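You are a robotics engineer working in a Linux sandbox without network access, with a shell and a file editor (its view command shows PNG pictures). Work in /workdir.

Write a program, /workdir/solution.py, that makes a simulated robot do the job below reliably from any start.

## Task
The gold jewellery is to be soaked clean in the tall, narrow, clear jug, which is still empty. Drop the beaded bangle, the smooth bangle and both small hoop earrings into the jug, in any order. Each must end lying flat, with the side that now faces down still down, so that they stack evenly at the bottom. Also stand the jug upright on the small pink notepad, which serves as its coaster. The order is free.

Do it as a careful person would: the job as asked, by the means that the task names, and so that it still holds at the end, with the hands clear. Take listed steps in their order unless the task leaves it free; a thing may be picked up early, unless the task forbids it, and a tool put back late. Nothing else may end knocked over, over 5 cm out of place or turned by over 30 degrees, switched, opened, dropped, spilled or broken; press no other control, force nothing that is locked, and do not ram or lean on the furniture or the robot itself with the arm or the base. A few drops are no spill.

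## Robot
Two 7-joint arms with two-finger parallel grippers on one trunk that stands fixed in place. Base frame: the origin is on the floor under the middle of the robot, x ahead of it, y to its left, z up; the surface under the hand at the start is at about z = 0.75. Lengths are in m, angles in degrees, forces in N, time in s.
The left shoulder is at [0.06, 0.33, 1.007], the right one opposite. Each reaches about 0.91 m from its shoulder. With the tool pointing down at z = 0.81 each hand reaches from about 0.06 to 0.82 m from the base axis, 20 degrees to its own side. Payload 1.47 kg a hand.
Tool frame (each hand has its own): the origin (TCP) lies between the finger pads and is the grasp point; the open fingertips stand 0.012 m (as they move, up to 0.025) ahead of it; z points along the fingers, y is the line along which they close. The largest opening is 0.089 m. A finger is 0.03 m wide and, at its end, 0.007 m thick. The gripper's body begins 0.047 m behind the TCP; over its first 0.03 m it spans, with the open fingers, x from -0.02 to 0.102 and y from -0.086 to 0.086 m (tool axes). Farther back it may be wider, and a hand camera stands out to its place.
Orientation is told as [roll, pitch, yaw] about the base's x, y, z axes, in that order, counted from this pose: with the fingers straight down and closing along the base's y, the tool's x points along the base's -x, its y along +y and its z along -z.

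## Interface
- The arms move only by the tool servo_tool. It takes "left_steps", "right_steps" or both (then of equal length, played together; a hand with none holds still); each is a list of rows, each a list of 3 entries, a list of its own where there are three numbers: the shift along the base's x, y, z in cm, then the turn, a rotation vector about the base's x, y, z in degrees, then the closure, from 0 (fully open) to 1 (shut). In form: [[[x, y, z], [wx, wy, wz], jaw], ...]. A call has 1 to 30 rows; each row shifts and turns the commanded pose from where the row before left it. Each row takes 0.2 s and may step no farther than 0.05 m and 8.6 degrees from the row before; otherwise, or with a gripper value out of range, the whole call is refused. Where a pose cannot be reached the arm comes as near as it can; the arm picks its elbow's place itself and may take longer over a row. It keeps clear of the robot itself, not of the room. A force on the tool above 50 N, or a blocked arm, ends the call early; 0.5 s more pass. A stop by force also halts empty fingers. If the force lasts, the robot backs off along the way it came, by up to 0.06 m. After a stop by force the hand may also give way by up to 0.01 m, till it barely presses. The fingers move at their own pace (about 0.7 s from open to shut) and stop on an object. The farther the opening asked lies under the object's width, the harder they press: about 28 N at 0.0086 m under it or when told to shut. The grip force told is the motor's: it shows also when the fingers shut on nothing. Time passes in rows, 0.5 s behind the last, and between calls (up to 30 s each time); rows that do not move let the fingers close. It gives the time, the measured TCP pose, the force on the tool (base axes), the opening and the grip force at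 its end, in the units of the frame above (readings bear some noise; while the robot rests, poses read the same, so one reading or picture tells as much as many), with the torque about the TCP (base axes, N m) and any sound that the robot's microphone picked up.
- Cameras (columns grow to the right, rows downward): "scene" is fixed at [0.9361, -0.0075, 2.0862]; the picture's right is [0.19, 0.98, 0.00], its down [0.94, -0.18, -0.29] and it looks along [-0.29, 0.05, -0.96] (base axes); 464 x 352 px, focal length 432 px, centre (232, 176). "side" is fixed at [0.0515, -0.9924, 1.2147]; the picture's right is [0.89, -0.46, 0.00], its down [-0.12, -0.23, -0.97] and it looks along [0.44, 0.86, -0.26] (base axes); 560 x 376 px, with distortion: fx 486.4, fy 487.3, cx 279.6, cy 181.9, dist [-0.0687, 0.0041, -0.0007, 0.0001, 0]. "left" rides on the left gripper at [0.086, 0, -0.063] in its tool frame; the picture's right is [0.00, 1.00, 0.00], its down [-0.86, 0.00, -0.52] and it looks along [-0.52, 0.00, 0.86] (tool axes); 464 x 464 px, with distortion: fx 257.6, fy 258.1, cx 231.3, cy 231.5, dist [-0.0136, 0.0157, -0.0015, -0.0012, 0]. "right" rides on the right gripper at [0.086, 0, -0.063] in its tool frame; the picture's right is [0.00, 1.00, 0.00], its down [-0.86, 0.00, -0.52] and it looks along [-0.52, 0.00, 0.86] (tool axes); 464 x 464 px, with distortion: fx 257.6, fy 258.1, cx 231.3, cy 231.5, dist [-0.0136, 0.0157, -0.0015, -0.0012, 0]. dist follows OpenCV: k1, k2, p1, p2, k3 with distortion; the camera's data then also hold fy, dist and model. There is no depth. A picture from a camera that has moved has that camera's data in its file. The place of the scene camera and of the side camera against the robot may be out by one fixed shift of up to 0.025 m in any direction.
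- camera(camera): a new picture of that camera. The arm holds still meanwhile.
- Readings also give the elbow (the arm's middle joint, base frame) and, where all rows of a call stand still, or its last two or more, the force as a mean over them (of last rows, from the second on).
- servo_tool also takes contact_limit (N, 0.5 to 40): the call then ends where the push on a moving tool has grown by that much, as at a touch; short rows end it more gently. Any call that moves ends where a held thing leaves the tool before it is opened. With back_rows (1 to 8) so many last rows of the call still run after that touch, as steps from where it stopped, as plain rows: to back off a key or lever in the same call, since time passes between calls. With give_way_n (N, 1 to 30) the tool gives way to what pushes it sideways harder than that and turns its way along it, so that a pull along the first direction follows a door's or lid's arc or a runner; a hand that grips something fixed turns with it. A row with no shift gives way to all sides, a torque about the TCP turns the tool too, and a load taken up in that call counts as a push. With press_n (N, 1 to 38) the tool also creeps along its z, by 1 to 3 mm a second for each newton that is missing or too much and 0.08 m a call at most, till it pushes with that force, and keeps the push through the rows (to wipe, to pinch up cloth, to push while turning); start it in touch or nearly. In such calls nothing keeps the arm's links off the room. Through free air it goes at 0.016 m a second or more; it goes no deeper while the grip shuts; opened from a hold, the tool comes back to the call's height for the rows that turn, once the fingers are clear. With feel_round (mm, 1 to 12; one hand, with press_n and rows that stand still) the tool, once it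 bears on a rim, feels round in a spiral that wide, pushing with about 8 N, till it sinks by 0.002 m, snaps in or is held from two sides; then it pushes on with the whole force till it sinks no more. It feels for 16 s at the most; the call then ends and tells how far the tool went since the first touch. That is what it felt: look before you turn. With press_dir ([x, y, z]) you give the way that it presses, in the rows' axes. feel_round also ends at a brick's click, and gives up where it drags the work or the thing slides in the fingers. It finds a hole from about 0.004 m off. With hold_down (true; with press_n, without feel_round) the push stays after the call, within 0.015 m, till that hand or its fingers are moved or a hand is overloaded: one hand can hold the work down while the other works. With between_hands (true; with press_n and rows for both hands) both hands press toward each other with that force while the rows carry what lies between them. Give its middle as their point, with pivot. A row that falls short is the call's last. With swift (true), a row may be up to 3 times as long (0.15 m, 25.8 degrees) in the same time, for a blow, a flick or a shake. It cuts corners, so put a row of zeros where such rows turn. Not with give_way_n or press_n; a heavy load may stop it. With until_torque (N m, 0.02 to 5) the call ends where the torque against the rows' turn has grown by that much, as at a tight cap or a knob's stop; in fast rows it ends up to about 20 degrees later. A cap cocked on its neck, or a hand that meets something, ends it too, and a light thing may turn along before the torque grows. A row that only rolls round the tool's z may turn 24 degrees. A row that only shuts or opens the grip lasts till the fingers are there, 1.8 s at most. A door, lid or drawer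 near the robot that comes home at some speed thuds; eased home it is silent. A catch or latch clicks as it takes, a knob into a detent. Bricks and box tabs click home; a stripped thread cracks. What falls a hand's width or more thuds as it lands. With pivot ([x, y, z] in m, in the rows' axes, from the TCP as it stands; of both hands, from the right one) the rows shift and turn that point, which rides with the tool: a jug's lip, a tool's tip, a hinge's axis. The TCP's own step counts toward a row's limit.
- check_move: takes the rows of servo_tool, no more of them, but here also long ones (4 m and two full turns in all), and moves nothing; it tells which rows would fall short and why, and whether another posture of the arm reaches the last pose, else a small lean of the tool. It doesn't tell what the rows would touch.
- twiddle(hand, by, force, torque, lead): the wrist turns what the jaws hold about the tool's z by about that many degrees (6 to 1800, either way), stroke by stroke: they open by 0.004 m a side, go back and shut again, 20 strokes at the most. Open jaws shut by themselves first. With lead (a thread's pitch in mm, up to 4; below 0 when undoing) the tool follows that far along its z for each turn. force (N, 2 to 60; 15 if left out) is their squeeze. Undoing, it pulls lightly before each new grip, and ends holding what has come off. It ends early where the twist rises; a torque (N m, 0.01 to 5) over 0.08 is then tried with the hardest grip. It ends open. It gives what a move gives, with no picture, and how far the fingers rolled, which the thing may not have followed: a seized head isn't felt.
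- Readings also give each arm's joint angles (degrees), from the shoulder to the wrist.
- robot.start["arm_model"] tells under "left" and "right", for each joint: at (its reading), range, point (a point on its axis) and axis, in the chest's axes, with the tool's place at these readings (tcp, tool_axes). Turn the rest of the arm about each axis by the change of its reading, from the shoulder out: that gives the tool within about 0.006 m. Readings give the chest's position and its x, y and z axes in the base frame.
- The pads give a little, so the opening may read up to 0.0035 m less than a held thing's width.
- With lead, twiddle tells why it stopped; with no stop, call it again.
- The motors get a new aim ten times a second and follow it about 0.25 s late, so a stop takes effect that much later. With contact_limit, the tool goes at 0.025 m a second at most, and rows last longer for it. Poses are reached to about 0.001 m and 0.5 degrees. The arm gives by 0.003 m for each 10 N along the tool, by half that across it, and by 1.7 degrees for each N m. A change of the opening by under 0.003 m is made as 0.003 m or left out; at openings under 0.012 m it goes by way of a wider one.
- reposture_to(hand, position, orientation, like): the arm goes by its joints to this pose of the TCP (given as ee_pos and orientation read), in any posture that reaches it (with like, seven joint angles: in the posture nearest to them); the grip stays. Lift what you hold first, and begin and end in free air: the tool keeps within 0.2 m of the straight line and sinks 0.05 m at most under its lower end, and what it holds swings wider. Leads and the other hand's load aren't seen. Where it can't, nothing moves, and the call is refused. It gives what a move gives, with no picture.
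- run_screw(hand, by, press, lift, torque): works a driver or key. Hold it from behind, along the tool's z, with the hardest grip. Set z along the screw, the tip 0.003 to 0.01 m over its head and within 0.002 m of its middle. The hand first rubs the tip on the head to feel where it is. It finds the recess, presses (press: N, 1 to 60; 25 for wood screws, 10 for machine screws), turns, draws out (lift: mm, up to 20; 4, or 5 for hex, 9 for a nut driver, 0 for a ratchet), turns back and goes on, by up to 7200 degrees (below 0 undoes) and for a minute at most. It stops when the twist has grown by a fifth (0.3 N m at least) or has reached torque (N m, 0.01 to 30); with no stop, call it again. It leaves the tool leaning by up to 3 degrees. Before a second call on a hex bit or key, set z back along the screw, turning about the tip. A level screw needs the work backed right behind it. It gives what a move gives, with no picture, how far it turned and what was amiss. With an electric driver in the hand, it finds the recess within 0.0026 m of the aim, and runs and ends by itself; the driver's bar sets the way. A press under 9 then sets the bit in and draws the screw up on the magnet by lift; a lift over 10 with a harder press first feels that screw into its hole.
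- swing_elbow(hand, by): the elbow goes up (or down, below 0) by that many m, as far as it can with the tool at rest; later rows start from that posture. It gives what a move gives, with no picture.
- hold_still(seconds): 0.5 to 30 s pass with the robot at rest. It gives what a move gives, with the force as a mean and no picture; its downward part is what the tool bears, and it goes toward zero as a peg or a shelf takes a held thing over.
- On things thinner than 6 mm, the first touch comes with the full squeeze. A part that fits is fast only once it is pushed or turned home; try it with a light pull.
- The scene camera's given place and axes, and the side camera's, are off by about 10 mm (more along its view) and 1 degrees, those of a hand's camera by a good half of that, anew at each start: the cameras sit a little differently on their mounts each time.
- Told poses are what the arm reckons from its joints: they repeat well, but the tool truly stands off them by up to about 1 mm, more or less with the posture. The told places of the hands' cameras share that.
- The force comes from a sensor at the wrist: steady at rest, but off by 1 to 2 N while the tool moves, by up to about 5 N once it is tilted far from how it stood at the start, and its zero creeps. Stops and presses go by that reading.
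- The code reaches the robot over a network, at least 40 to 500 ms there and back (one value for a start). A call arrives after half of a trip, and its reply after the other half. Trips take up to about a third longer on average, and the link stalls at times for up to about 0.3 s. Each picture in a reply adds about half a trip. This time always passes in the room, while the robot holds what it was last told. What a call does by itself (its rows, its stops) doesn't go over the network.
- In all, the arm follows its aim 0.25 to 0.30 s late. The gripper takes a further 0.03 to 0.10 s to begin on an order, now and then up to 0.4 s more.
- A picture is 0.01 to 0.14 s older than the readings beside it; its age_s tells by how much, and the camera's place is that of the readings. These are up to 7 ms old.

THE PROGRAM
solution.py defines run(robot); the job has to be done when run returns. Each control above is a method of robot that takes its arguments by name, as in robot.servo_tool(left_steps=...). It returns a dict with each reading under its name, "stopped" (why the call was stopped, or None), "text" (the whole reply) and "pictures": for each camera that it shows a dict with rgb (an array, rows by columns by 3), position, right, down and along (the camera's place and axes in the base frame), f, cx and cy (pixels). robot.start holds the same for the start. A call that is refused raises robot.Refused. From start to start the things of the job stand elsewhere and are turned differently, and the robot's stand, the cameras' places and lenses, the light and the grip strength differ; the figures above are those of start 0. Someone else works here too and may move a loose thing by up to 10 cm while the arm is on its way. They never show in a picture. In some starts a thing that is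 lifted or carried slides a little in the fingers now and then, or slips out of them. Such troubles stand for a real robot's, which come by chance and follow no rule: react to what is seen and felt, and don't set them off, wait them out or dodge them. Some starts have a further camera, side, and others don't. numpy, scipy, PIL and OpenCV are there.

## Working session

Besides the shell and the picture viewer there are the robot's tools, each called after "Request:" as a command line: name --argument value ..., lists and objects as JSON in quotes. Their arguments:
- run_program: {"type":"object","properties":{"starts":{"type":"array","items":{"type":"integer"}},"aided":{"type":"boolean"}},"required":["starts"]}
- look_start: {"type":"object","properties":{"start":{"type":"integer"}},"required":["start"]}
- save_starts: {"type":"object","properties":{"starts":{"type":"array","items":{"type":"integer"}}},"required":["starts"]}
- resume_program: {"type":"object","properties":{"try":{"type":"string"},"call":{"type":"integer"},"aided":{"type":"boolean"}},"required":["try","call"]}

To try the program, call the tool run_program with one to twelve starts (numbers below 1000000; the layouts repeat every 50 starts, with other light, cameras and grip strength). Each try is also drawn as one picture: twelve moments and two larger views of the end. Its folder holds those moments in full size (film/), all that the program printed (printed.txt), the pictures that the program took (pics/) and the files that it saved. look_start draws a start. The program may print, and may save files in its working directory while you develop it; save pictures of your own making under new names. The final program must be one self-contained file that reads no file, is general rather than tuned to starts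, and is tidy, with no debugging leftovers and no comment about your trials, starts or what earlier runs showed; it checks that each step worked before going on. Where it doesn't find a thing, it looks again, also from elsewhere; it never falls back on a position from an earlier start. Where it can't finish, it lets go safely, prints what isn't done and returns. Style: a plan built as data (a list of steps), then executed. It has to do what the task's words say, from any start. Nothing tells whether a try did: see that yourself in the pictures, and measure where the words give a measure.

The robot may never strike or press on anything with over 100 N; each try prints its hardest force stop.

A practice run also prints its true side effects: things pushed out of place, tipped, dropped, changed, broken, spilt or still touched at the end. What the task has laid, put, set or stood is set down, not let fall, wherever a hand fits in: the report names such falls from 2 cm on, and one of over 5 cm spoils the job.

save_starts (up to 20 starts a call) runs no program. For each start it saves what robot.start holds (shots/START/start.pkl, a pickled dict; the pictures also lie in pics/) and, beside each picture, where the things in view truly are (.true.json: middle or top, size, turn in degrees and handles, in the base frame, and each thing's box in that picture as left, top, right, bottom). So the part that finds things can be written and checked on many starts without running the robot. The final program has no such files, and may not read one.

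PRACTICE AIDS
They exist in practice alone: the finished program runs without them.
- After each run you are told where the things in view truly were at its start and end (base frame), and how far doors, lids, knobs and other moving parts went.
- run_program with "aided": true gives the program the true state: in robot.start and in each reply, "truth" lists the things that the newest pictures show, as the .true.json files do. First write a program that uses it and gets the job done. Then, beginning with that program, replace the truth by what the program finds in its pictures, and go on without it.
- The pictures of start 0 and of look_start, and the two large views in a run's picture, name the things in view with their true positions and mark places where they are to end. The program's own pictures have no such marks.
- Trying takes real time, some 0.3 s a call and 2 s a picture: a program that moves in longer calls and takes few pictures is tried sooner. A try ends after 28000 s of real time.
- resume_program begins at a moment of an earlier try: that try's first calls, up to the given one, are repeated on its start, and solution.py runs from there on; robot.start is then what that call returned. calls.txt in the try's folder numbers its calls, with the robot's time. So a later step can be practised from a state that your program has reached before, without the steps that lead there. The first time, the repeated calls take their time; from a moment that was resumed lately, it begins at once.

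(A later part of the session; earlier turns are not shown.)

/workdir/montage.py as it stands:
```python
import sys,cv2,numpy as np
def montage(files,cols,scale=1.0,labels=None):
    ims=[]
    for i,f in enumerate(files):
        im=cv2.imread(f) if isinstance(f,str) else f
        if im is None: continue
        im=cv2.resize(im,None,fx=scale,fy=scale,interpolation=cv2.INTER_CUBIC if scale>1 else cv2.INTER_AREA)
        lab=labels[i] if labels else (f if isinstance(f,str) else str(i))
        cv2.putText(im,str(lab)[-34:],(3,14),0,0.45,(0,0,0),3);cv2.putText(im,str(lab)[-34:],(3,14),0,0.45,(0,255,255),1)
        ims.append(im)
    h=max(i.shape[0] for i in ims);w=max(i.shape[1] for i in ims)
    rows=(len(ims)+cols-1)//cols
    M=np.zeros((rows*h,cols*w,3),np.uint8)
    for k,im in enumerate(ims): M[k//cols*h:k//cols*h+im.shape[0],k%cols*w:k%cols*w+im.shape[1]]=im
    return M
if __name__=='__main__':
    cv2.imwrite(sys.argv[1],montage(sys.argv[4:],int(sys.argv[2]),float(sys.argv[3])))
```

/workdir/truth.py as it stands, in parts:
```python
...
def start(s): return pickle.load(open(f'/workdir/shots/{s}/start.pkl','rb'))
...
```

View /tmp/m.png

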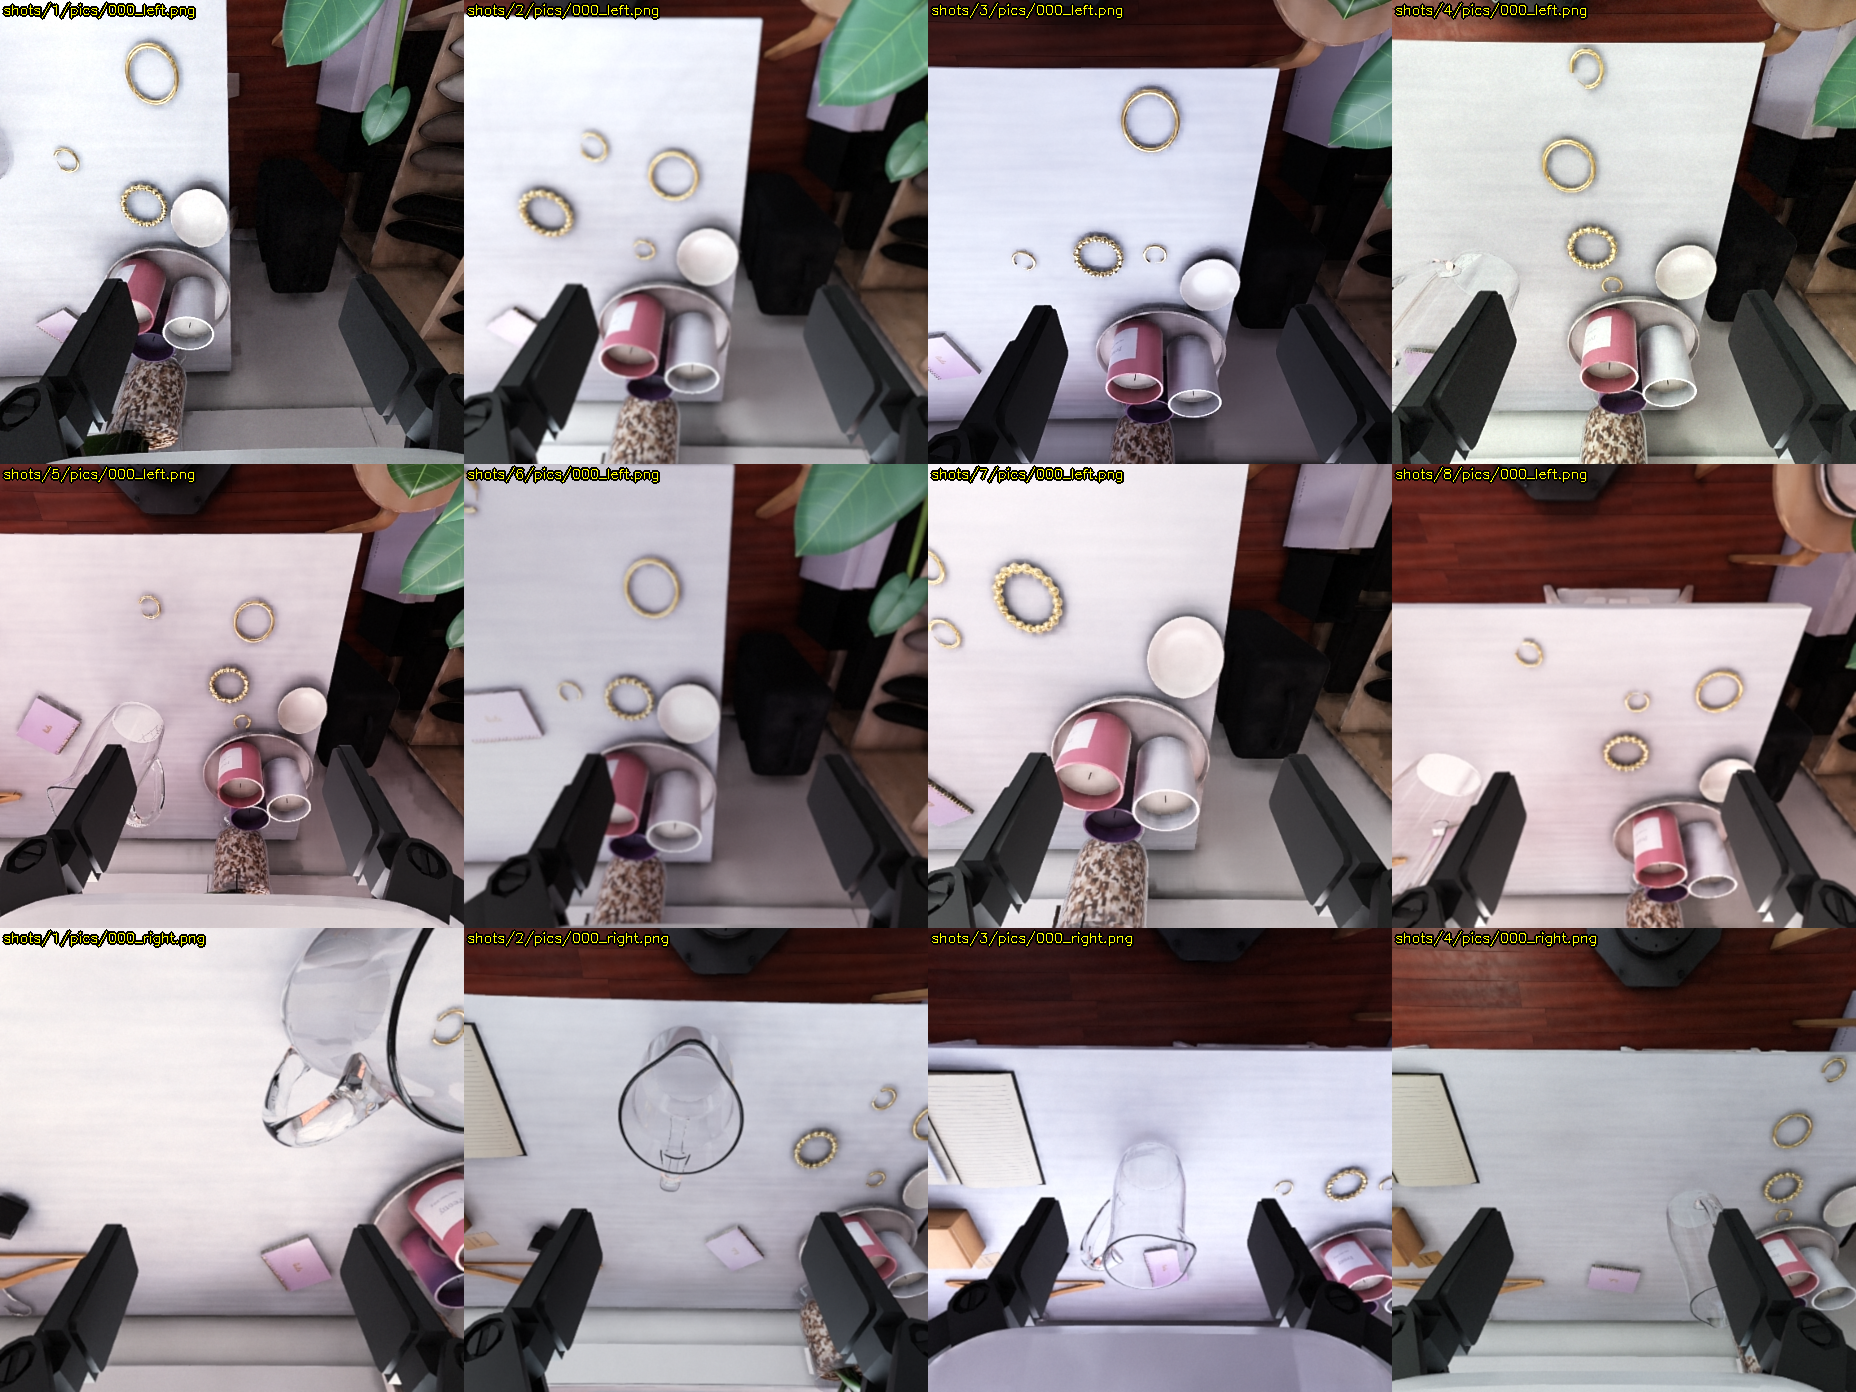

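View /tmp/m2.png

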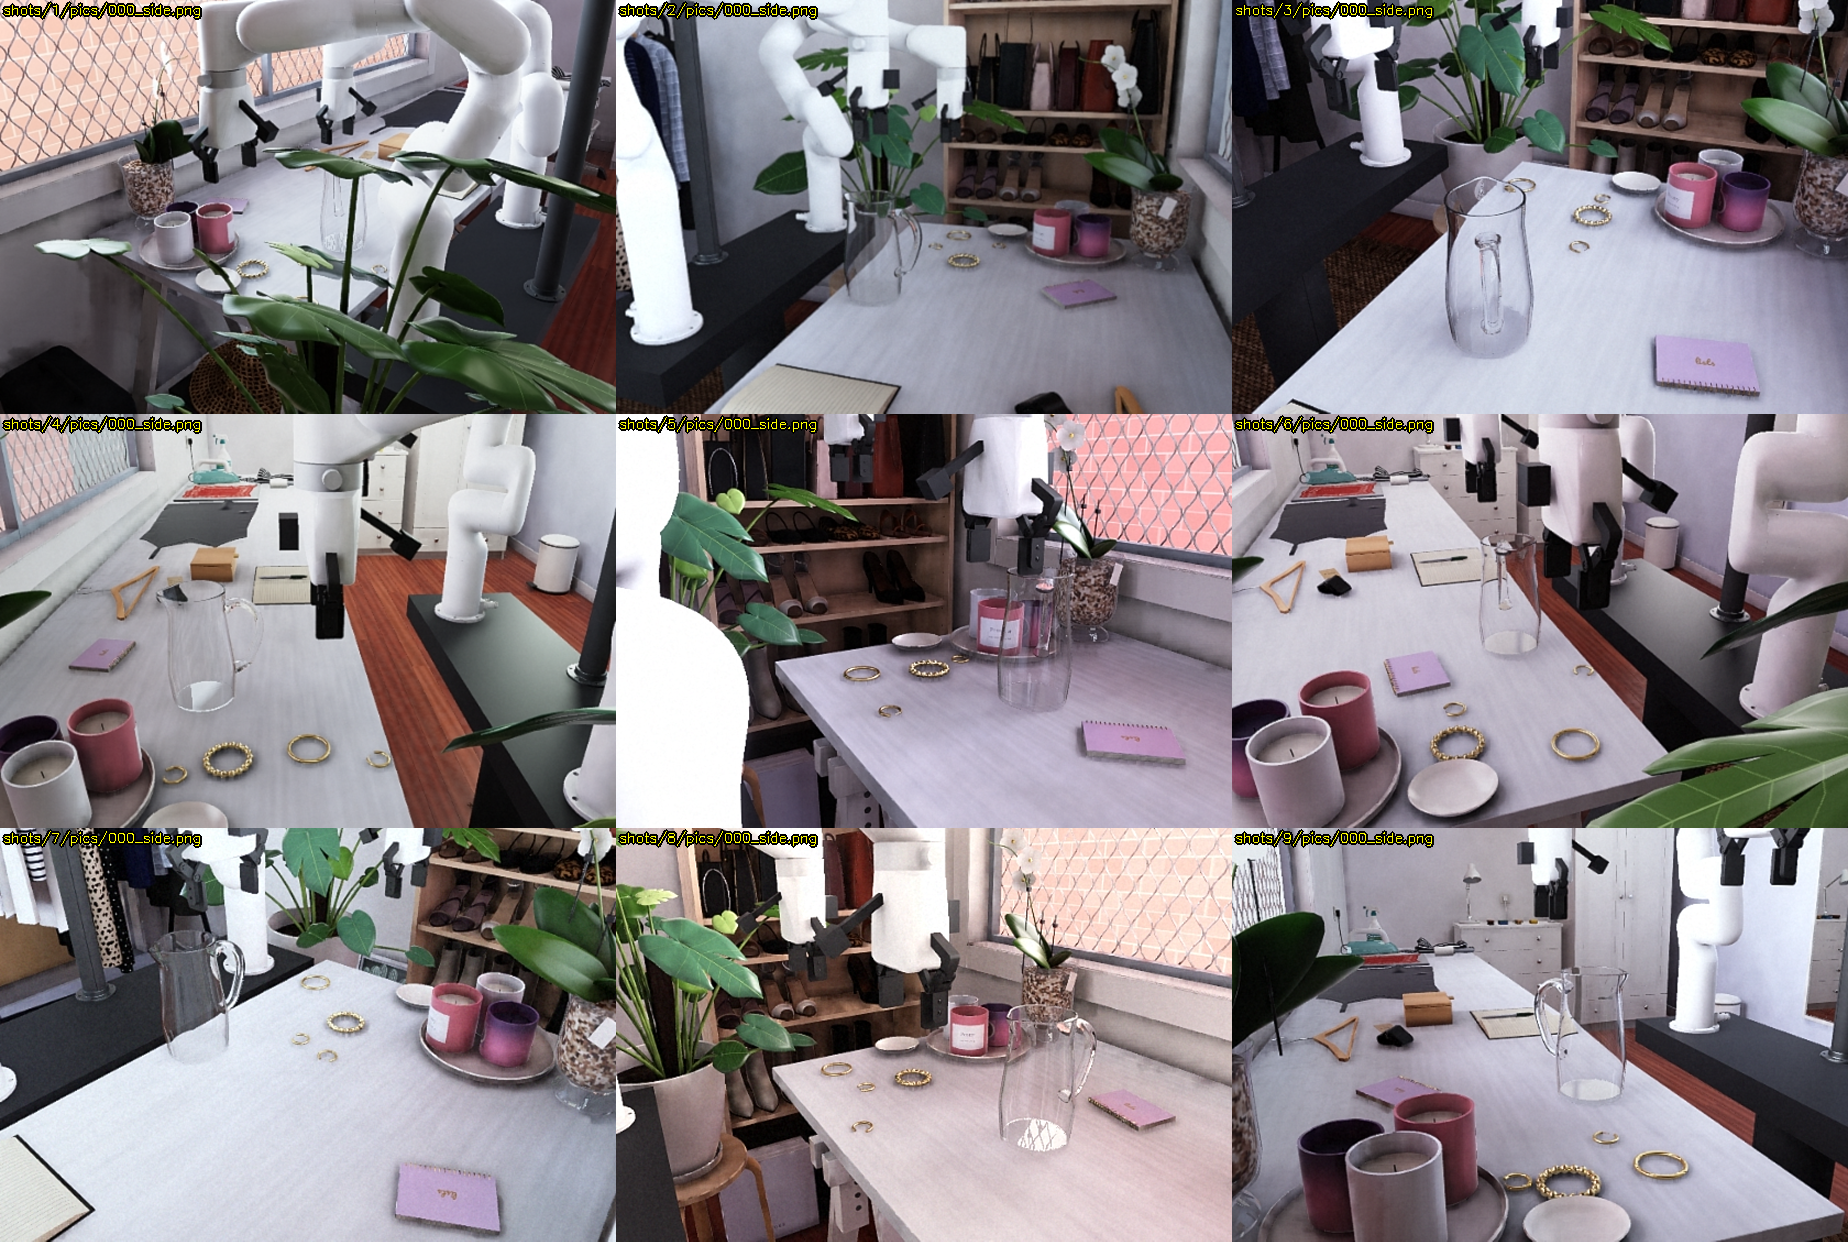

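```bash
mkdir -p /workdir/dev; cd /workdir; cat > dev/xlib.py <<'E'
import numpy as np, pickle, time
from scipy.spatial.transform import Rotation as Rot
R0=np.diag([-1.,1,-1])
def ori(yaw=0,tilt=0,roll=0):
    """tilt>0: fingers lean forward (away from camera side)"""
    return Rot.from_euler('xyz',[roll,-tilt,yaw],degrees=True).as_matrix()@R0
class Bot:
    def __init__(s,robot):
        s.r=robot; s.last=robot.start; s.jaw={'left':0.,'right':0.}; s.truth=robot.start.get('truth'); s.log=[]
    def pose(s,h):
        return np.array(s.last[h+'_ee_pos'],float), Rot.from_euler('xyz',s.last[h+'_orientation'],degrees=True).as_matrix()@R0
    def upd(s,r):
        s.last={**s.last,**r}
        if r.get('stopped'): print('   STOPPED',r['stopped'])
        return r
    def rows(s,h,p,R,jaw,step,turn):
        p0,Ra=s.pose(h); d=np.array(p)-p0; w=Rot.from_matrix(R@Ra.T).as_rotvec(degrees=True)
        n=int(max(1,np.ceil(np.linalg.norm(d)/step),np.ceil(np.linalg.norm(w)/turn)))
        return [[(d*100/n).tolist(),(w/n).tolist(),jaw] for _ in range(n)]
    def move(s,h,p=None,R=None,jaw=None,step=.04,turn=8,**kw):
        p0,Ra=s.pose(h)
        p=p0 if p is None else p; R=Ra if R is None else R
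        if jaw is not None: s.jaw[h]=jaw
        rows=s.rows(h,p,R,s.jaw[h],step,turn)
        while rows:
            r=s.upd(s.r.servo_tool(**{h+'_steps':rows[:30]},**kw)); rows=rows[30:]
            if r.get('stopped'): break
        p1,R1=s.pose(h); e=np.linalg.norm(p1-p)
        if e>0.002: print('   off',h,np.round(p1-p,4),np.round(Rot.from_matrix(R@R1.T).as_rotvec(degrees=True),1))
        return r
    def grip(s,h,jaw,n=1):
        s.jaw[h]=jaw
        return s.upd(s.r.servo_tool(**{h+'_steps':[[[0,0,0],[0,0,0],jaw]]*n}))
    def cam(s,c):
        r=s.upd(s.r.camera(camera=c)); return r['pictures'][c]
    def st(s,h,tag=''):
        L=s.last; print(tag,'t',L['time'],L[h+'_ee_pos'],L[h+'_orientation'],'F',L[h+'_contact_force'],'T',L[h+'_ft_torque'],'w',L[h+'_grip_width'],L[h+'_finger_force'],'q',L[h+'_joint angles'])
    def things(s):
        t=s.last.get('truth'); 
        return t['things'] if isinstance(t,dict) else t
    def get(s,name): return [t for t in s.things() if t['name']==name]
def look_pose(target,dist,az,el):
    """tool pose such that camera looks at target from dist, heading az (deg), depression el"""
    R=ori(az,90-el-31.14); along=R@np.array([-.5172,0,.8559])
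    return np.array(target)-along*dist-R@np.array([.086,0,-.063]),R
E
cat > dev/e1.py <<'E'
def run(robot):
    b=Bot(robot); h='right'
    print(type(robot.start['truth']), [m for m in dir(robot) if not m.startswith('_')])
    j=b.get('jug')[0]; c=np.array(j['top'][:2]); yaw=j['yaw']
    p,R=b.pose(h)
    r=b.move(h,p+[0,0,.1],ori(0)); print(r.keys(), list(r['pictures'])); print(r['text'])
    b.move('left',[.35,.45,1.1],ori(0))
    for jaw in [.1,.25,.5,.75,.9,1,0]:
        b.grip(h,jaw); b.st(h,f'jaw {jaw}')
        if jaw in(.5,1): b.cam(h)
    for d,az,el in [(.22,0,90),(.16,0,90),(.22,60,90),(.22,0,60),(.25,80,60),(.27,80,35),(.33,80,15)]:
        z=.96 if el>40 else .87
        p,R=look_pose([c[0],c[1],z],d+(0 if el>40 else .05),az,el)
        b.move(h,p,R); b.st(h,f'view {d} {az} {el}'); b.cam(h)
    p,R=b.pose(h); b.move(h,p+[0,0,.15]); b.move(h,[c[0],c[1]-.1,1.06],ori(0))
    # rim pinch at the -y side
    a=np.radians(yaw-90); u=np.array([np.cos(a),np.sin(a)])
    g=c+u*.047
    b.move(h,[*g,1.02],ori(yaw),jaw=.55); b.cam(h); b.st(h,'above')
    b.move(h,[*g,.95],contact_limit=4); b.st(h,'down'); b.cam(h)
    b.grip(h,1); b.st(h,'shut'); print(b.get('water jug'))
    b.upd(robot.hold_still(seconds=1)); b.st(h,'still')
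    b.move(h,[*g,.97],step=.005); b.upd(robot.hold_still(seconds=1)); b.st(h,'lifted'); b.cam('side'); print(b.get('water jug'))
    b.move(h,[*g,.94],contact_limit=4); b.st(h,'set')
    b.grip(h,.55); b.move(h,[*g,1.05]); b.cam('side');print(b.get('water jug'))
E
cat dev/xlib.py dev/e1.py > solution.py
```

```text
(no output)
```

Request:
run_program --starts '[2]' --aided true

```text
start 2: the program ran to its end; ended at 46 s after 40 calls; force stops 0; side effects: none; picture: runs/003_start2/film.png
truly, at the start (base frame, m): beaded bangle middle [0.523, 0.131, 0.755], turned -147.0 degrees; jug top [0.384, -0.095, 0.758], turned -10.0 degrees; plain bangle middle [0.467, 0.317, 0.753], turned 111.0 degrees; hoop earring middle [0.586, 0.266, 0.752], turned -84.0 degrees; hoop earring middle [0.429, 0.218, 0.752], turned -109.0 degrees; water jug middle [0.408, -0.099, 0.855], turned -10.0 degrees; spiral notepad middle [0.792, 0.014, 0.754], turned -144.0 degrees; trinket dish middle [0.593, 0.365, 0.759], turned 0.0 degrees; scented candle middle [0.718, 0.247, 0.806], turned -40.0 degrees; scented candle middle [0.762, 0.342, 0.806], turned 0.0 degrees; round tray middle [0.775, 0.288, 0.757], turned 0.0 degrees
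truly, at the end (base frame, m): beaded bangle middle [0.523, 0.131, 0.755], turned -147.0 degrees; jug top [0.38, -0.109, 0.758], turned -10.0 degrees; plain bangle middle [0.467, 0.317, 0.753], turned 111.0 degrees; hoop earring middle [0.586, 0.266, 0.752], turned -84.0 degrees; hoop earring middle [0.429, 0.218, 0.752], turned -109.0 degrees; water jug middle [0.404, -0.113, 0.855], turned -10.0 degrees; spiral notepad middle [0.792, 0.014, 0.754], turned -144.0 degrees; trinket dish middle [0.593, 0.365, 0.759], turned 0.0 degrees; notebook cover middle [0.44, -0.473, 0.757], turned to 0.0 degrees (shut 178.0, open 0.0)
truly, parts that move: notebook cover turns from 178 (shut) to 0 (open) degrees: 0 at the start, 0 to 0 on the way, 0 at the end
, -0.0944, 1.0846] [0.0, 1.5, 0.1] F [-0.2, 0.1, -0.2] T [-0.02, -0.02, 0.01] w 0.0888 0.0 q [-72.7, 34.4, 129.1, 114.2, -24.7, 89.9, -117.9]
view 0.25 80 60 t 23.5 [0.3768, -0.1344, 1.112] [0.0, 0.7, 80.4] F [-0.2, 0.2, 0.5] T [-0.02, -0.04, 0.0] w 0.0888 0.0 q [-40.4, 69.4, 133.0, 106.3, -52.8, 121.6, -175.6]
   off right [0.0006 0.0046 0.004 ] [ 1.1 -0.4  0.6]
view 0.27 80 35 t 25.1 [0.3572, -0.246, 1.0347] [0.2, -22.7, 79.3] F [-0.5, -0.1, -0.1] T [0.02, -0.09, -0.04] w 0.0888 0.0 q [-49.7, 117.9, 153.2, 135.3, -63.4, 130.0, -175.4]
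   off right [0.0188 0.1054 0.0523] [21.1 -4.1  0.5]
view 0.33 80 15 t 26.2 [0.3574, -0.247, 1.0348] [0.3, -22.4, 79.3] F [-0.4, -0.2, 0.2] T [0.02, -0.06, -0.04] w 0.0888 0.1 q [-49.8, 117.7, 153.1, 135.1, -63.2, 130.1, -175.4]
above t 31.7 [0.3749, -0.1414, 1.0202] [-0.4, 0.0, -10.0] F [0.3, 0.2, 0.3] T [-0.04, 0.01, 0.0] w 0.04 0.0 q [-50.9, 74.3, 125.7, 123.1, -55.7, 109.3, -86.9]
down t 35.4 [0.3759, -0.1406, 0.9503] [-0.2, 0.0, -9.9] F [-0.1, 0.2, 0.1] T [-0.04, -0.02, 0.0] w 0.04 0.2 q [-53.5, 80.1, 118.5, 131.7, -62.9, 103.9, -86.0]
shut t 36.8 [0.376, -0.1401, 0.9508] [1.1, 0.0, -9.9] F [0.5, 1.5, 0.4] T [0.7, -0.16, -0.03] w 0.0065 28.2 q [-54.2, 81.0, 118.8, 132.4, -63.3, 103.2, -86.1]
[{'name': 'water jug', 'centre': [0.408, -0.099, 0.855], 'size': [0.175, 0.119, 0.21], 'yaw': -10.0, 'tilt': 0, 'foot_top_z': [0.75, 0.961], 'handles': [[0.487, -0.112, 0.884]]}]
still t 38.4 [0.376, -0.1401, 0.9508] [1.1, 0.0, -9.9] F [0.6, 1.5, 0.4] T [0.71, -0.16, -0.04] w 0.0065 27.6 q [-54.2, 81.0, 118.8, 132.4, -63.3, 103.2, -86.2]
lifted t 41.5 [0.3756, -0.1424, 0.9691] [-0.4, -0.1, -9.8] F [0.0, 0.3, -8.3] T [-0.36, 0.15, 0.01] w 0.0059 27.6 q [-53.1, 78.5, 120.7, 129.8, -60.7, 105.3, -86.4]
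[{'name': 'water jug', 'centre': [0.406, -0.106, 0.871], 'size': [0.175, 0.119, 0.21], 'yaw': -10.0, 'tilt': 4, 'foot_top_z': [0.761, 0.98], 'handles': [[0.486, -0.118, 0.899]]}]
   STOPPED stopped in row 1 (right hand): the force on the tool changed by as much as was asked; the commanded pose now lies on the row's line, as far along as the tool got
   off right [ 0.0001 -0.0007  0.0166] [ 0.1 -0.1  0. ]
set t 43.2 [0.3759, -0.142, 0.9566] [-0.5, 0.0, -9.8] F [-0.2, 0.1, -7.8] T [-0.33, 0.11, 0.0] w 0.0059 27.3 q [-53.1, 79.9, 119.4, 131.0, -62.4, 104.9, -86.1]
[{'name': 'water jug', 'centre': [0.404, -0.113, 0.855], 'size': [0.175, 0.119, 0.21], 'yaw': -10.0, 'tilt': 0, 'foot_top_z': [0.75, 0.96], 'handles': [[0.483, -0.127, 0.884]]}]
```

```bash
cd /workdir; R=runs/003_start2; head -c 4500 $R/printed.txt; ls $R $R/pics; head -20 $R/calls.txt | cut -c1-200; python3 montage.py /tmp/m.png 4 1 $R/pics/*right.png
```

```text
<class 'list'> ['Refused', 'start']
dict_keys(['stopped', 'text', 'time', 'left_ee_pos', 'left_orientation', 'left_contact_force', 'left_ft_torque', 'left_grip_width', 'left_finger_force', 'left_joint angles', 'left_elbow', 'right_ee_pos', 'right_orientation', 'right_contact_force', 'right_ft_torque', 'right_grip_width', 'right_finger_force', 'right_joint angles', 'right_elbow', "right joints allow a turn about the tool's z of", 'chest position', 'chest axes', 'truth', 'pictures']) []
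time: 1.3
left_ee_pos: [0.4348, 0.3519, 1.021]
left_orientation: [0.4, -0.1, -0.3]
left_contact_force: [0.1, -0.1, -0.1]
left_ft_torque: [0.01, 0.01, 0.0]
left_grip_width: 0.0888
left_finger_force: 0.0
left_joint angles: [-54.4, -28.6, 42.4, 127.3, 19.1, 75.2, 159.0]
left_elbow: [0.027, 0.223, 1.283]
right_ee_pos: [0.383, -0.0801, 1.1859]
right_orientation: [0.0, 0.0, 0.0]
right_contact_force: [0.2, 0.5, 0.0]
right_ft_torque: [-0.05, 0.02, 0.01]
right_grip_width: 0.0888
right_finger_force: 0.1
right_joint angles: [43.0, -9.2, -4.6, 90.6, -0.7, 98.6, -141.6]
right_elbow: [0.066, -0.3299, 1.305]
right joints allow a turn about the tool's z of: [320.0, -30.0]
chest position: [0.0, -0.0, 1.007]
chest axes: [[1.0, 0.0, -0.0001], [0.0, 1.0, -0.0001], [0.0001, 0.0001, 1.0]]
jaw 0.1 t 3.8 [0.3829, -0.0799, 1.186] [0.0, 0.0, 0.0] F [0.0, 0.2, 0.2] T [-0.02, 0.0, 0.0] w 0.0799 0.0 q [43.0, -9.1, -4.6, 90.4, -0.7, 98.7, -141.6]
jaw 0.25 t 4.9 [0.383, -0.0799, 1.186] [0.0, 0.0, 0.0] F [0.0, 0.3, 0.2] T [-0.04, -0.01, 0.0] w 0.0667 0.1 q [43.0, -9.1, -4.6, 90.4, -0.7, 98.7, -141.6]
jaw 0.5 t 5.9 [0.3829, -0.0799, 1.186] [0.0, 0.0, 0.0] F [0.0, 0.2, 0.1] T [-0.03, -0.02, 0.0] w 0.044 0.1 q [43.0, -9.1, -4.6, 90.4, -0.7, 98.7, -141.6]
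jaw 0.75 t 7.1 [0.383, -0.0799, 1.186] [0.0, 0.0, 0.0] F [0.0, 0.3, 0.2] T [-0.04, -0.02, 0.0] w 0.0219 0.1 q [43.0, -9.1, -4.6, 90.4, -0.7, 98.7, -141.6]
jaw 0.9 t 8.2 [0.3829, -0.0799, 1.186] [0.0, 0.0, 0.0] F [0.0, 0.2, 0.2] T [-0.03, -0.02, 0.0] w 0.0081 0.0 q [43.0, -9.1, -4.6, 90.4, -0.7, 98.7, -141.6]
jaw 1 t 9.2 [0.3829, -0.0799, 1.186] [0.0, 0.0, 0.0] F [0.0, 0.3, 0.1] T [-0.04, -0.01, 0.0] w 0.0 21.9 q [43.0, -9.1, -4.6, 90.4, -0.7, 98.7, -141.6]
jaw 0 t 10.9 [0.383, -0.0799, 1.186] [0.0, 0.0, 0.0] F [0.0, 0.2, 0.2] T [-0.03, 0.0, -0.01] w 0.0888 0.1 q [43.0, -9.1, -4.6, 90.4, -0.7, 98.7, -141.6]
view 0.22 0 90 t 13.1 [0.4247, -0.0951, 1.0827] [-0.2, 31.2, -0.1] F [0.2, -0.4, 0.1] T [0.05, 0.02, -0.02] w 0.0888 0.0 q [33.9, 16.4, -11.4, 77.5, 15.8, 115.1, -154.8]
view 0.16 0 90 t 14.5 [0.425, -0.0948, 1.0205] [0.2, 31.2, 0.2] F [0.4, -0.2, -0.1] T [0.02, 0.04, 0.0] w 0.0888 0.0 q [34.0, 15.5, -10.6, 88.7, 15.2, 104.8, -157.0]
view 0.22 60 90 t 17.1 [0.405, -0.0602, 1.0822] [-0.1, 30.8, 59.7] F [0.5, 0.3, 0.1] T [-0.05, 0.07, -0.01] w 0.0888 0.1 q [-2.4, 37.4, 74.4, 70.2, -33.9, 127.4, -175.4]
view 0.22 0 60 t 20.7 [0.3591, -0.0944, 1.0846] [0.0, 1.5, 0.1] F [-0.2, 0.1, -0.2] T [-0.02, -0.02, 0.01] w 0.0888 0.0 q [-72.7, 34.4, 129.1, 114.2, -24.7, 89.9, -117.9]
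view 0.25 80 60 t 23.5 [0.3768, -0.1344, 1.112] [0.0, 0.7, 80.4] F [-0.2, 0.2, 0.5] T [-0.02, -0.04, 0.0] w 0.0888 0.0 q [-40.4, 69.4, 133.0, 106.3, -52.8, 121.6, -175.6]
   off right [0.0006 0.0046 0.004 ] [ 1.1 -0.4  0.6]
view 0.27 80 35 t 25.1 [0.3572, -0.246, 1.0347] [0.2, -22.7, 79.3] F [-0.5, -0.1, -0.1] T [0.02, -0.09, -0.04] w 0.0888 0.0 q [-49.7, 117.9, 153.2, 135.3, -63.4, 130.0, -175.4]
   off right [0.0188 0.1054 0.0523] [21.1 -4.1  0.5]
view 0.33 80 15 t 26.2 [0.3574, -0.247, 1.0348] [0.3, -22.4, 79.3] F [-0.4, -0.2, 0.2] T [0.02, -0.06, -0.04] w 0.0888 0.1 q [-49.8, 117.7, 153.1, 135.1, -63.2, 130.1, -175.4]
above t 31.7 [0.3749, -0.1414, 1.0202] [-0.4, 0.0, -10.0] F [0.3, 0.2, 0.3] T [-0.04, 0.01, 0.0] w 0.04 0.0 q [-50.9, 74.3, 125.7, 123.1, -55.7, 109.3, -86.9]
down t 35.4 [0.3759, -0.1406, 0.9503] [-0.2, 0.0, -9.9] F [-0.1, 0.2, 0.1] T [-0.04, -0.02, 0.0] w 0.04 0.2 q [-53.5, 80.1, 118.5, 131.7, -62.9, 103.9, -86.0]
shut t 36.8 [0.376, -0.1401, 0.9508] [1.1, 0.0, -9.9] F [0.5, 1.5, 0.4] T [0.7, -0.16, -0.03] w 0.0065 28.2 q [-54.2, 81.0, 118.8, 132.4, -63.3, 103.2, -86.1]
[{'name': 'water jug', 'centre': [0.408, -0.099, 0.855], 'size': [0.175, 0.119, 0.21], 'yaw': -10.0, 'tilt': 0, 'foot_top_z': [0.75, 0.961], 'handles': [[0.487, -0.112, 0.884]]}]
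still t 38.4 [0.376, -0.1401, 0.9508] [1.1, 0.0, -9.9] F [0.6, 1.5, 0.4] T [0.71, -0.16, -0.04] w 0.0065 27.6 q [-54.2, 81.0, 118.8, 132.4, -63.3, 103.2, -86.2]
lifted t 41.5 [0.3756, -0.1424, runs/003_start2:
calls.txt
film
film.png
pics
printed.txt
solution.py

runs/003_start2/pics:
000_left.json
000_left.png
000_right.json
000_right.png
000_scene.json
000_scene.png
000_side.json
000_side.png
007_right.json
007_right.png
011_right.json
011_right.png
015_right.json
015_right.png
017_right.json
017_right.png
019_right.json
019_right.png
022_right.json
022_right.png
024_right.json
024_right.png
026_right.json
026_right.png
029_right.json
029_right.png
034_right.json
034_right.png
036_right.json
036_right.png
042_side.json
042_side.png
047_side.json
047_side.png
1 1.3 s servo_tool
2 2.8 s servo_tool
3 3.8 s servo_tool
4 4.9 s servo_tool
5 5.9 s servo_tool
6 6.0 s camera
7 7.1 s servo_tool
8 8.2 s servo_tool
9 9.2 s servo_tool
10 9.4 s camera
11 10.9 s servo_tool
12 13.1 s servo_tool
13 13.2 s camera
14 14.5 s servo_tool
15 14.6 s camera
16 17.1 s servo_tool
17 17.2 s camera
18 20.7 s servo_tool
19 20.8 s camera
20 23.5 s servo_tool
```

View /tmp/m.png

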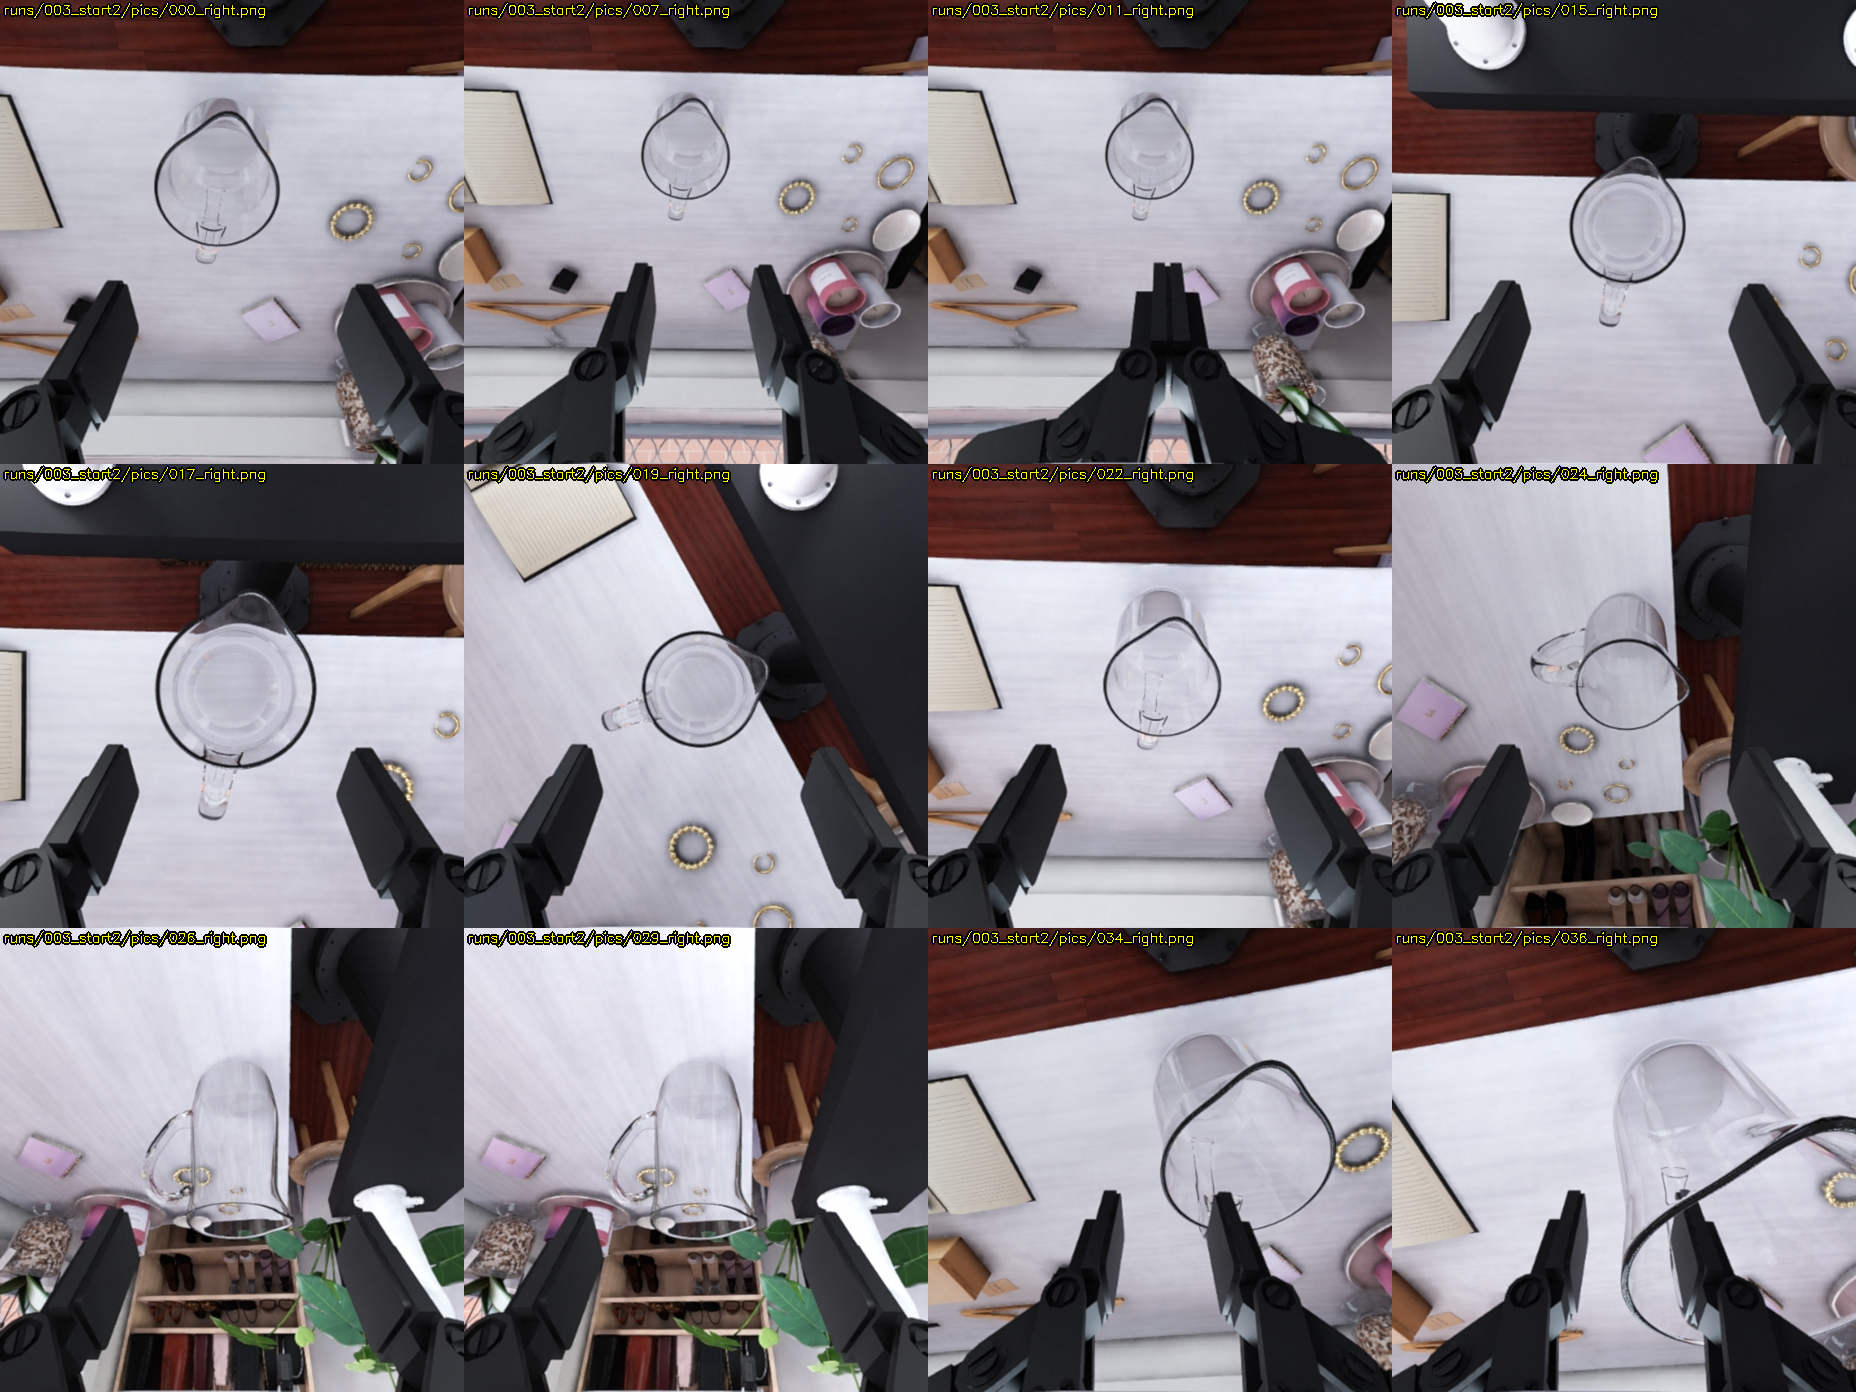

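```bash
cd /workdir; cat > dev/vis.py <<'E'
import json,cv2,numpy as np
def load(f):
    p=json.load(open(f.replace('.png','.json')))
    p={k:(np.array(v) if isinstance(v,list) else v) for k,v in p.items()}
    p['rgb']=cv2.imread(f)[:,:,::-1].copy(); return p
def proj(p,X):
    d=X-p['position']; z=d@p['along']; x=d@p['right']/z; y=d@p['down']/z
    if 'dist' in p:
        k1,k2,p1,p2,k3=p['dist']; r2=x*x+y*y; k=1+k1*r2+k2*r2*r2+k3*r2**3
        x,y=x*k+2*p1*x*y+p2*(r2+2*x*x),y*k+p1*(r2+2*y*y)+2*p2*x*y
    return np.stack([p['cx']+p['f']*x,p['cy']+p.get('fy',p['f'])*y],-1)
def rect(p,o,ex,ey,xr,yr,res=.0005,grid=.01):
    xs=np.arange(xr[0],xr[1],res); ys=np.arange(yr[1],yr[0],-res)
    X=np.array(o)+xs[None,:,None]*np.array(ex)+ys[:,None,None]*np.array(ey)
    uv=proj(p,X).astype(np.float32)
    im=cv2.remap(p['rgb'][:,:,::-1].copy(),uv[...,0],uv[...,1],cv2.INTER_CUBIC)
    if grid:
        for gx in np.arange(np.ceil(xr[0]/grid),xr[1]/grid):
            for gy in np.arange(np.ceil(yr[0]/grid),yr[1]/grid):
                big=gx%5==0 and gy%5==0
                cv2.circle(im,(int(round((gx*grid-xr[0])/res)),int(round((yr[1]-gy*grid)/res))),2 if big else 1,(0,0,255) if big else (255,120,0),-1)
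    return im
E
python3 - <<'E'
import sys; sys.path.insert(0,'dev')
from vis import *; from truth import *; from montage import montage
ims=[];labs=[]
R='runs/003_start2/pics/'
a=np.radians(-10); ex=[np.cos(a),np.sin(a),0]; ey=[-np.sin(a),np.cos(a),0]
ims.append(rect(load(R+'026_right.png'),[.384,-.095,.75],ex,[0,0,1],(-.08,.13),(-.02,.24)));labs.append('hand side')
ims.append(rect(load(R+'017_right.png'),[.384,-.095,.96],ex,ey,(-.08,.13),(-.13,.13)));labs.append('top')
c=[]
for s in range(40):
    j=[t for t in things(s) if t['name']=='jug']
    if not j: continue
    j=j[0]; p=load(f'shots/{s}/pics/000_side.png'); a=np.radians(j['yaw']); ex=np.array([np.cos(a),np.sin(a),0])
    d=np.array([*j['top'][:2],.86])-p['position']; n=np.linalg.norm(d)
    c.append((abs(d@ex/n)+abs(d[2]/n)+n*.5,s,p,j,ex))
c.sort(key=lambda t:t[0])
for sc,s,p,j,ex in c[:6]:
    ims.append(rect(p,[*j['top'][:2],.75],ex,[0,0,1],(-.08,.13),(-.02,.24)));labs.append(s)
cv2.imwrite('/tmp/m.png',montage(ims,4,1,labs))
E
```

```text
(no output)
```

View /tmp/m.png

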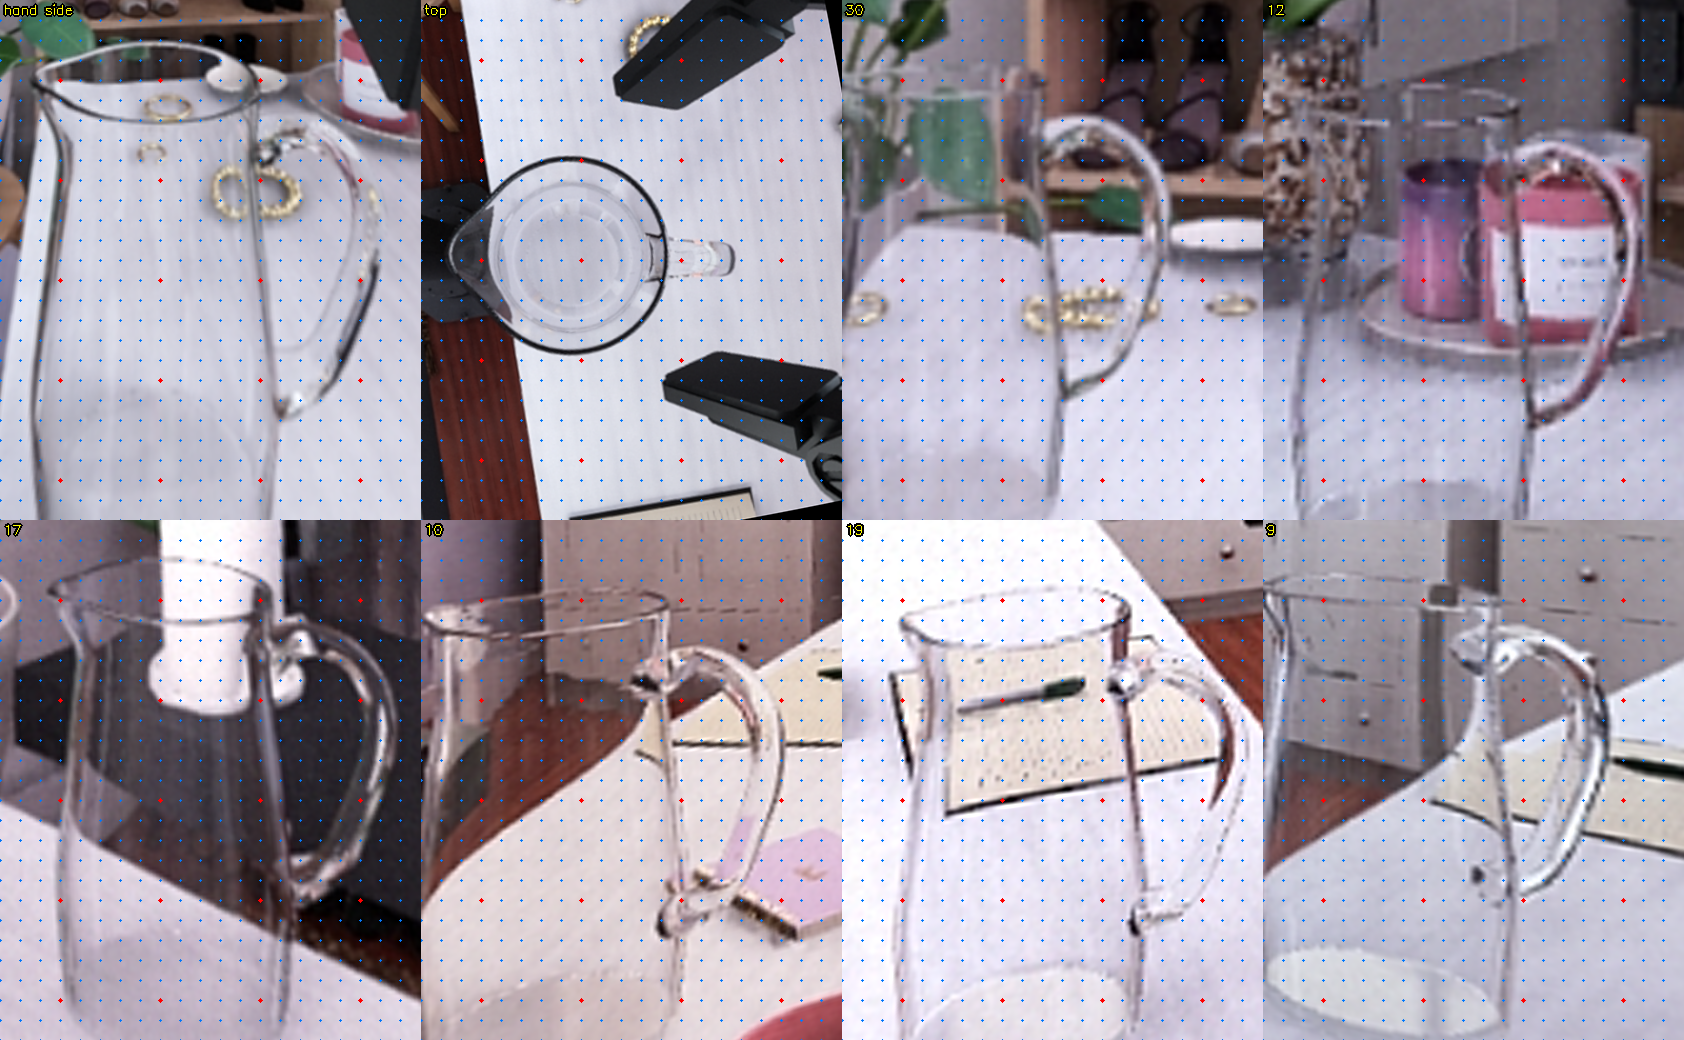

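```bash
cd /workdir; cat > dev/e2.py <<'E'
def run(robot):
    b=Bot(robot); h='right'
    p,R=b.pose(h); b.move(h,[p[0],p[1],1.12]); b.move('left',[.35,.45,1.1],ori(0))
    def jug():
        j=b.get('water jug')[0]; a=np.radians(j['yaw']); u=np.array([np.cos(a),np.sin(a)])
        return np.array(j['centre'][:2])-u*.024,u,j
    b.cam('scene')
    for th,r,z in [(45,.085,.172),(45,.075,.18),(70,.082,.172),(20,.095,.16),(0,.075,.18),(85,.078,.174),(60,.10,.15)]:
        c,u,j=jug()
        R=ori((j['yaw']+360)%360-180,th); g=np.array([*(c+u*r),.75+z])
        pre=g-R[:,2]*.07
        p,_=b.pose(h)
        b.move(h,pre,R,jaw=.45); b.move(h,pre,R)
        b.move(h,g,R,contact_limit=6); 
        print('---',th,r,z); b.st(h,'at')
        b.grip(h,1); b.st(h,'shut'); print(jug()[2]['centre'],jug()[2]['tilt'])
        g,R=b.pose(h)
        b.move(h,g+[0,0,.035],R,step=.007); b.upd(robot.hold_still(seconds=1)); b.st(h,'lifted'); print(jug()[2])
        b.upd(robot.hold_still(seconds=8)); print(jug()[2]); b.cam('side')
        b.move(h,g,R,step=.004); b.grip(h,.45); b.move(h,pre,R); print(jug()[2])
E
cat dev/xlib.py dev/e2.py > solution.py
```

```text
(no output)
```

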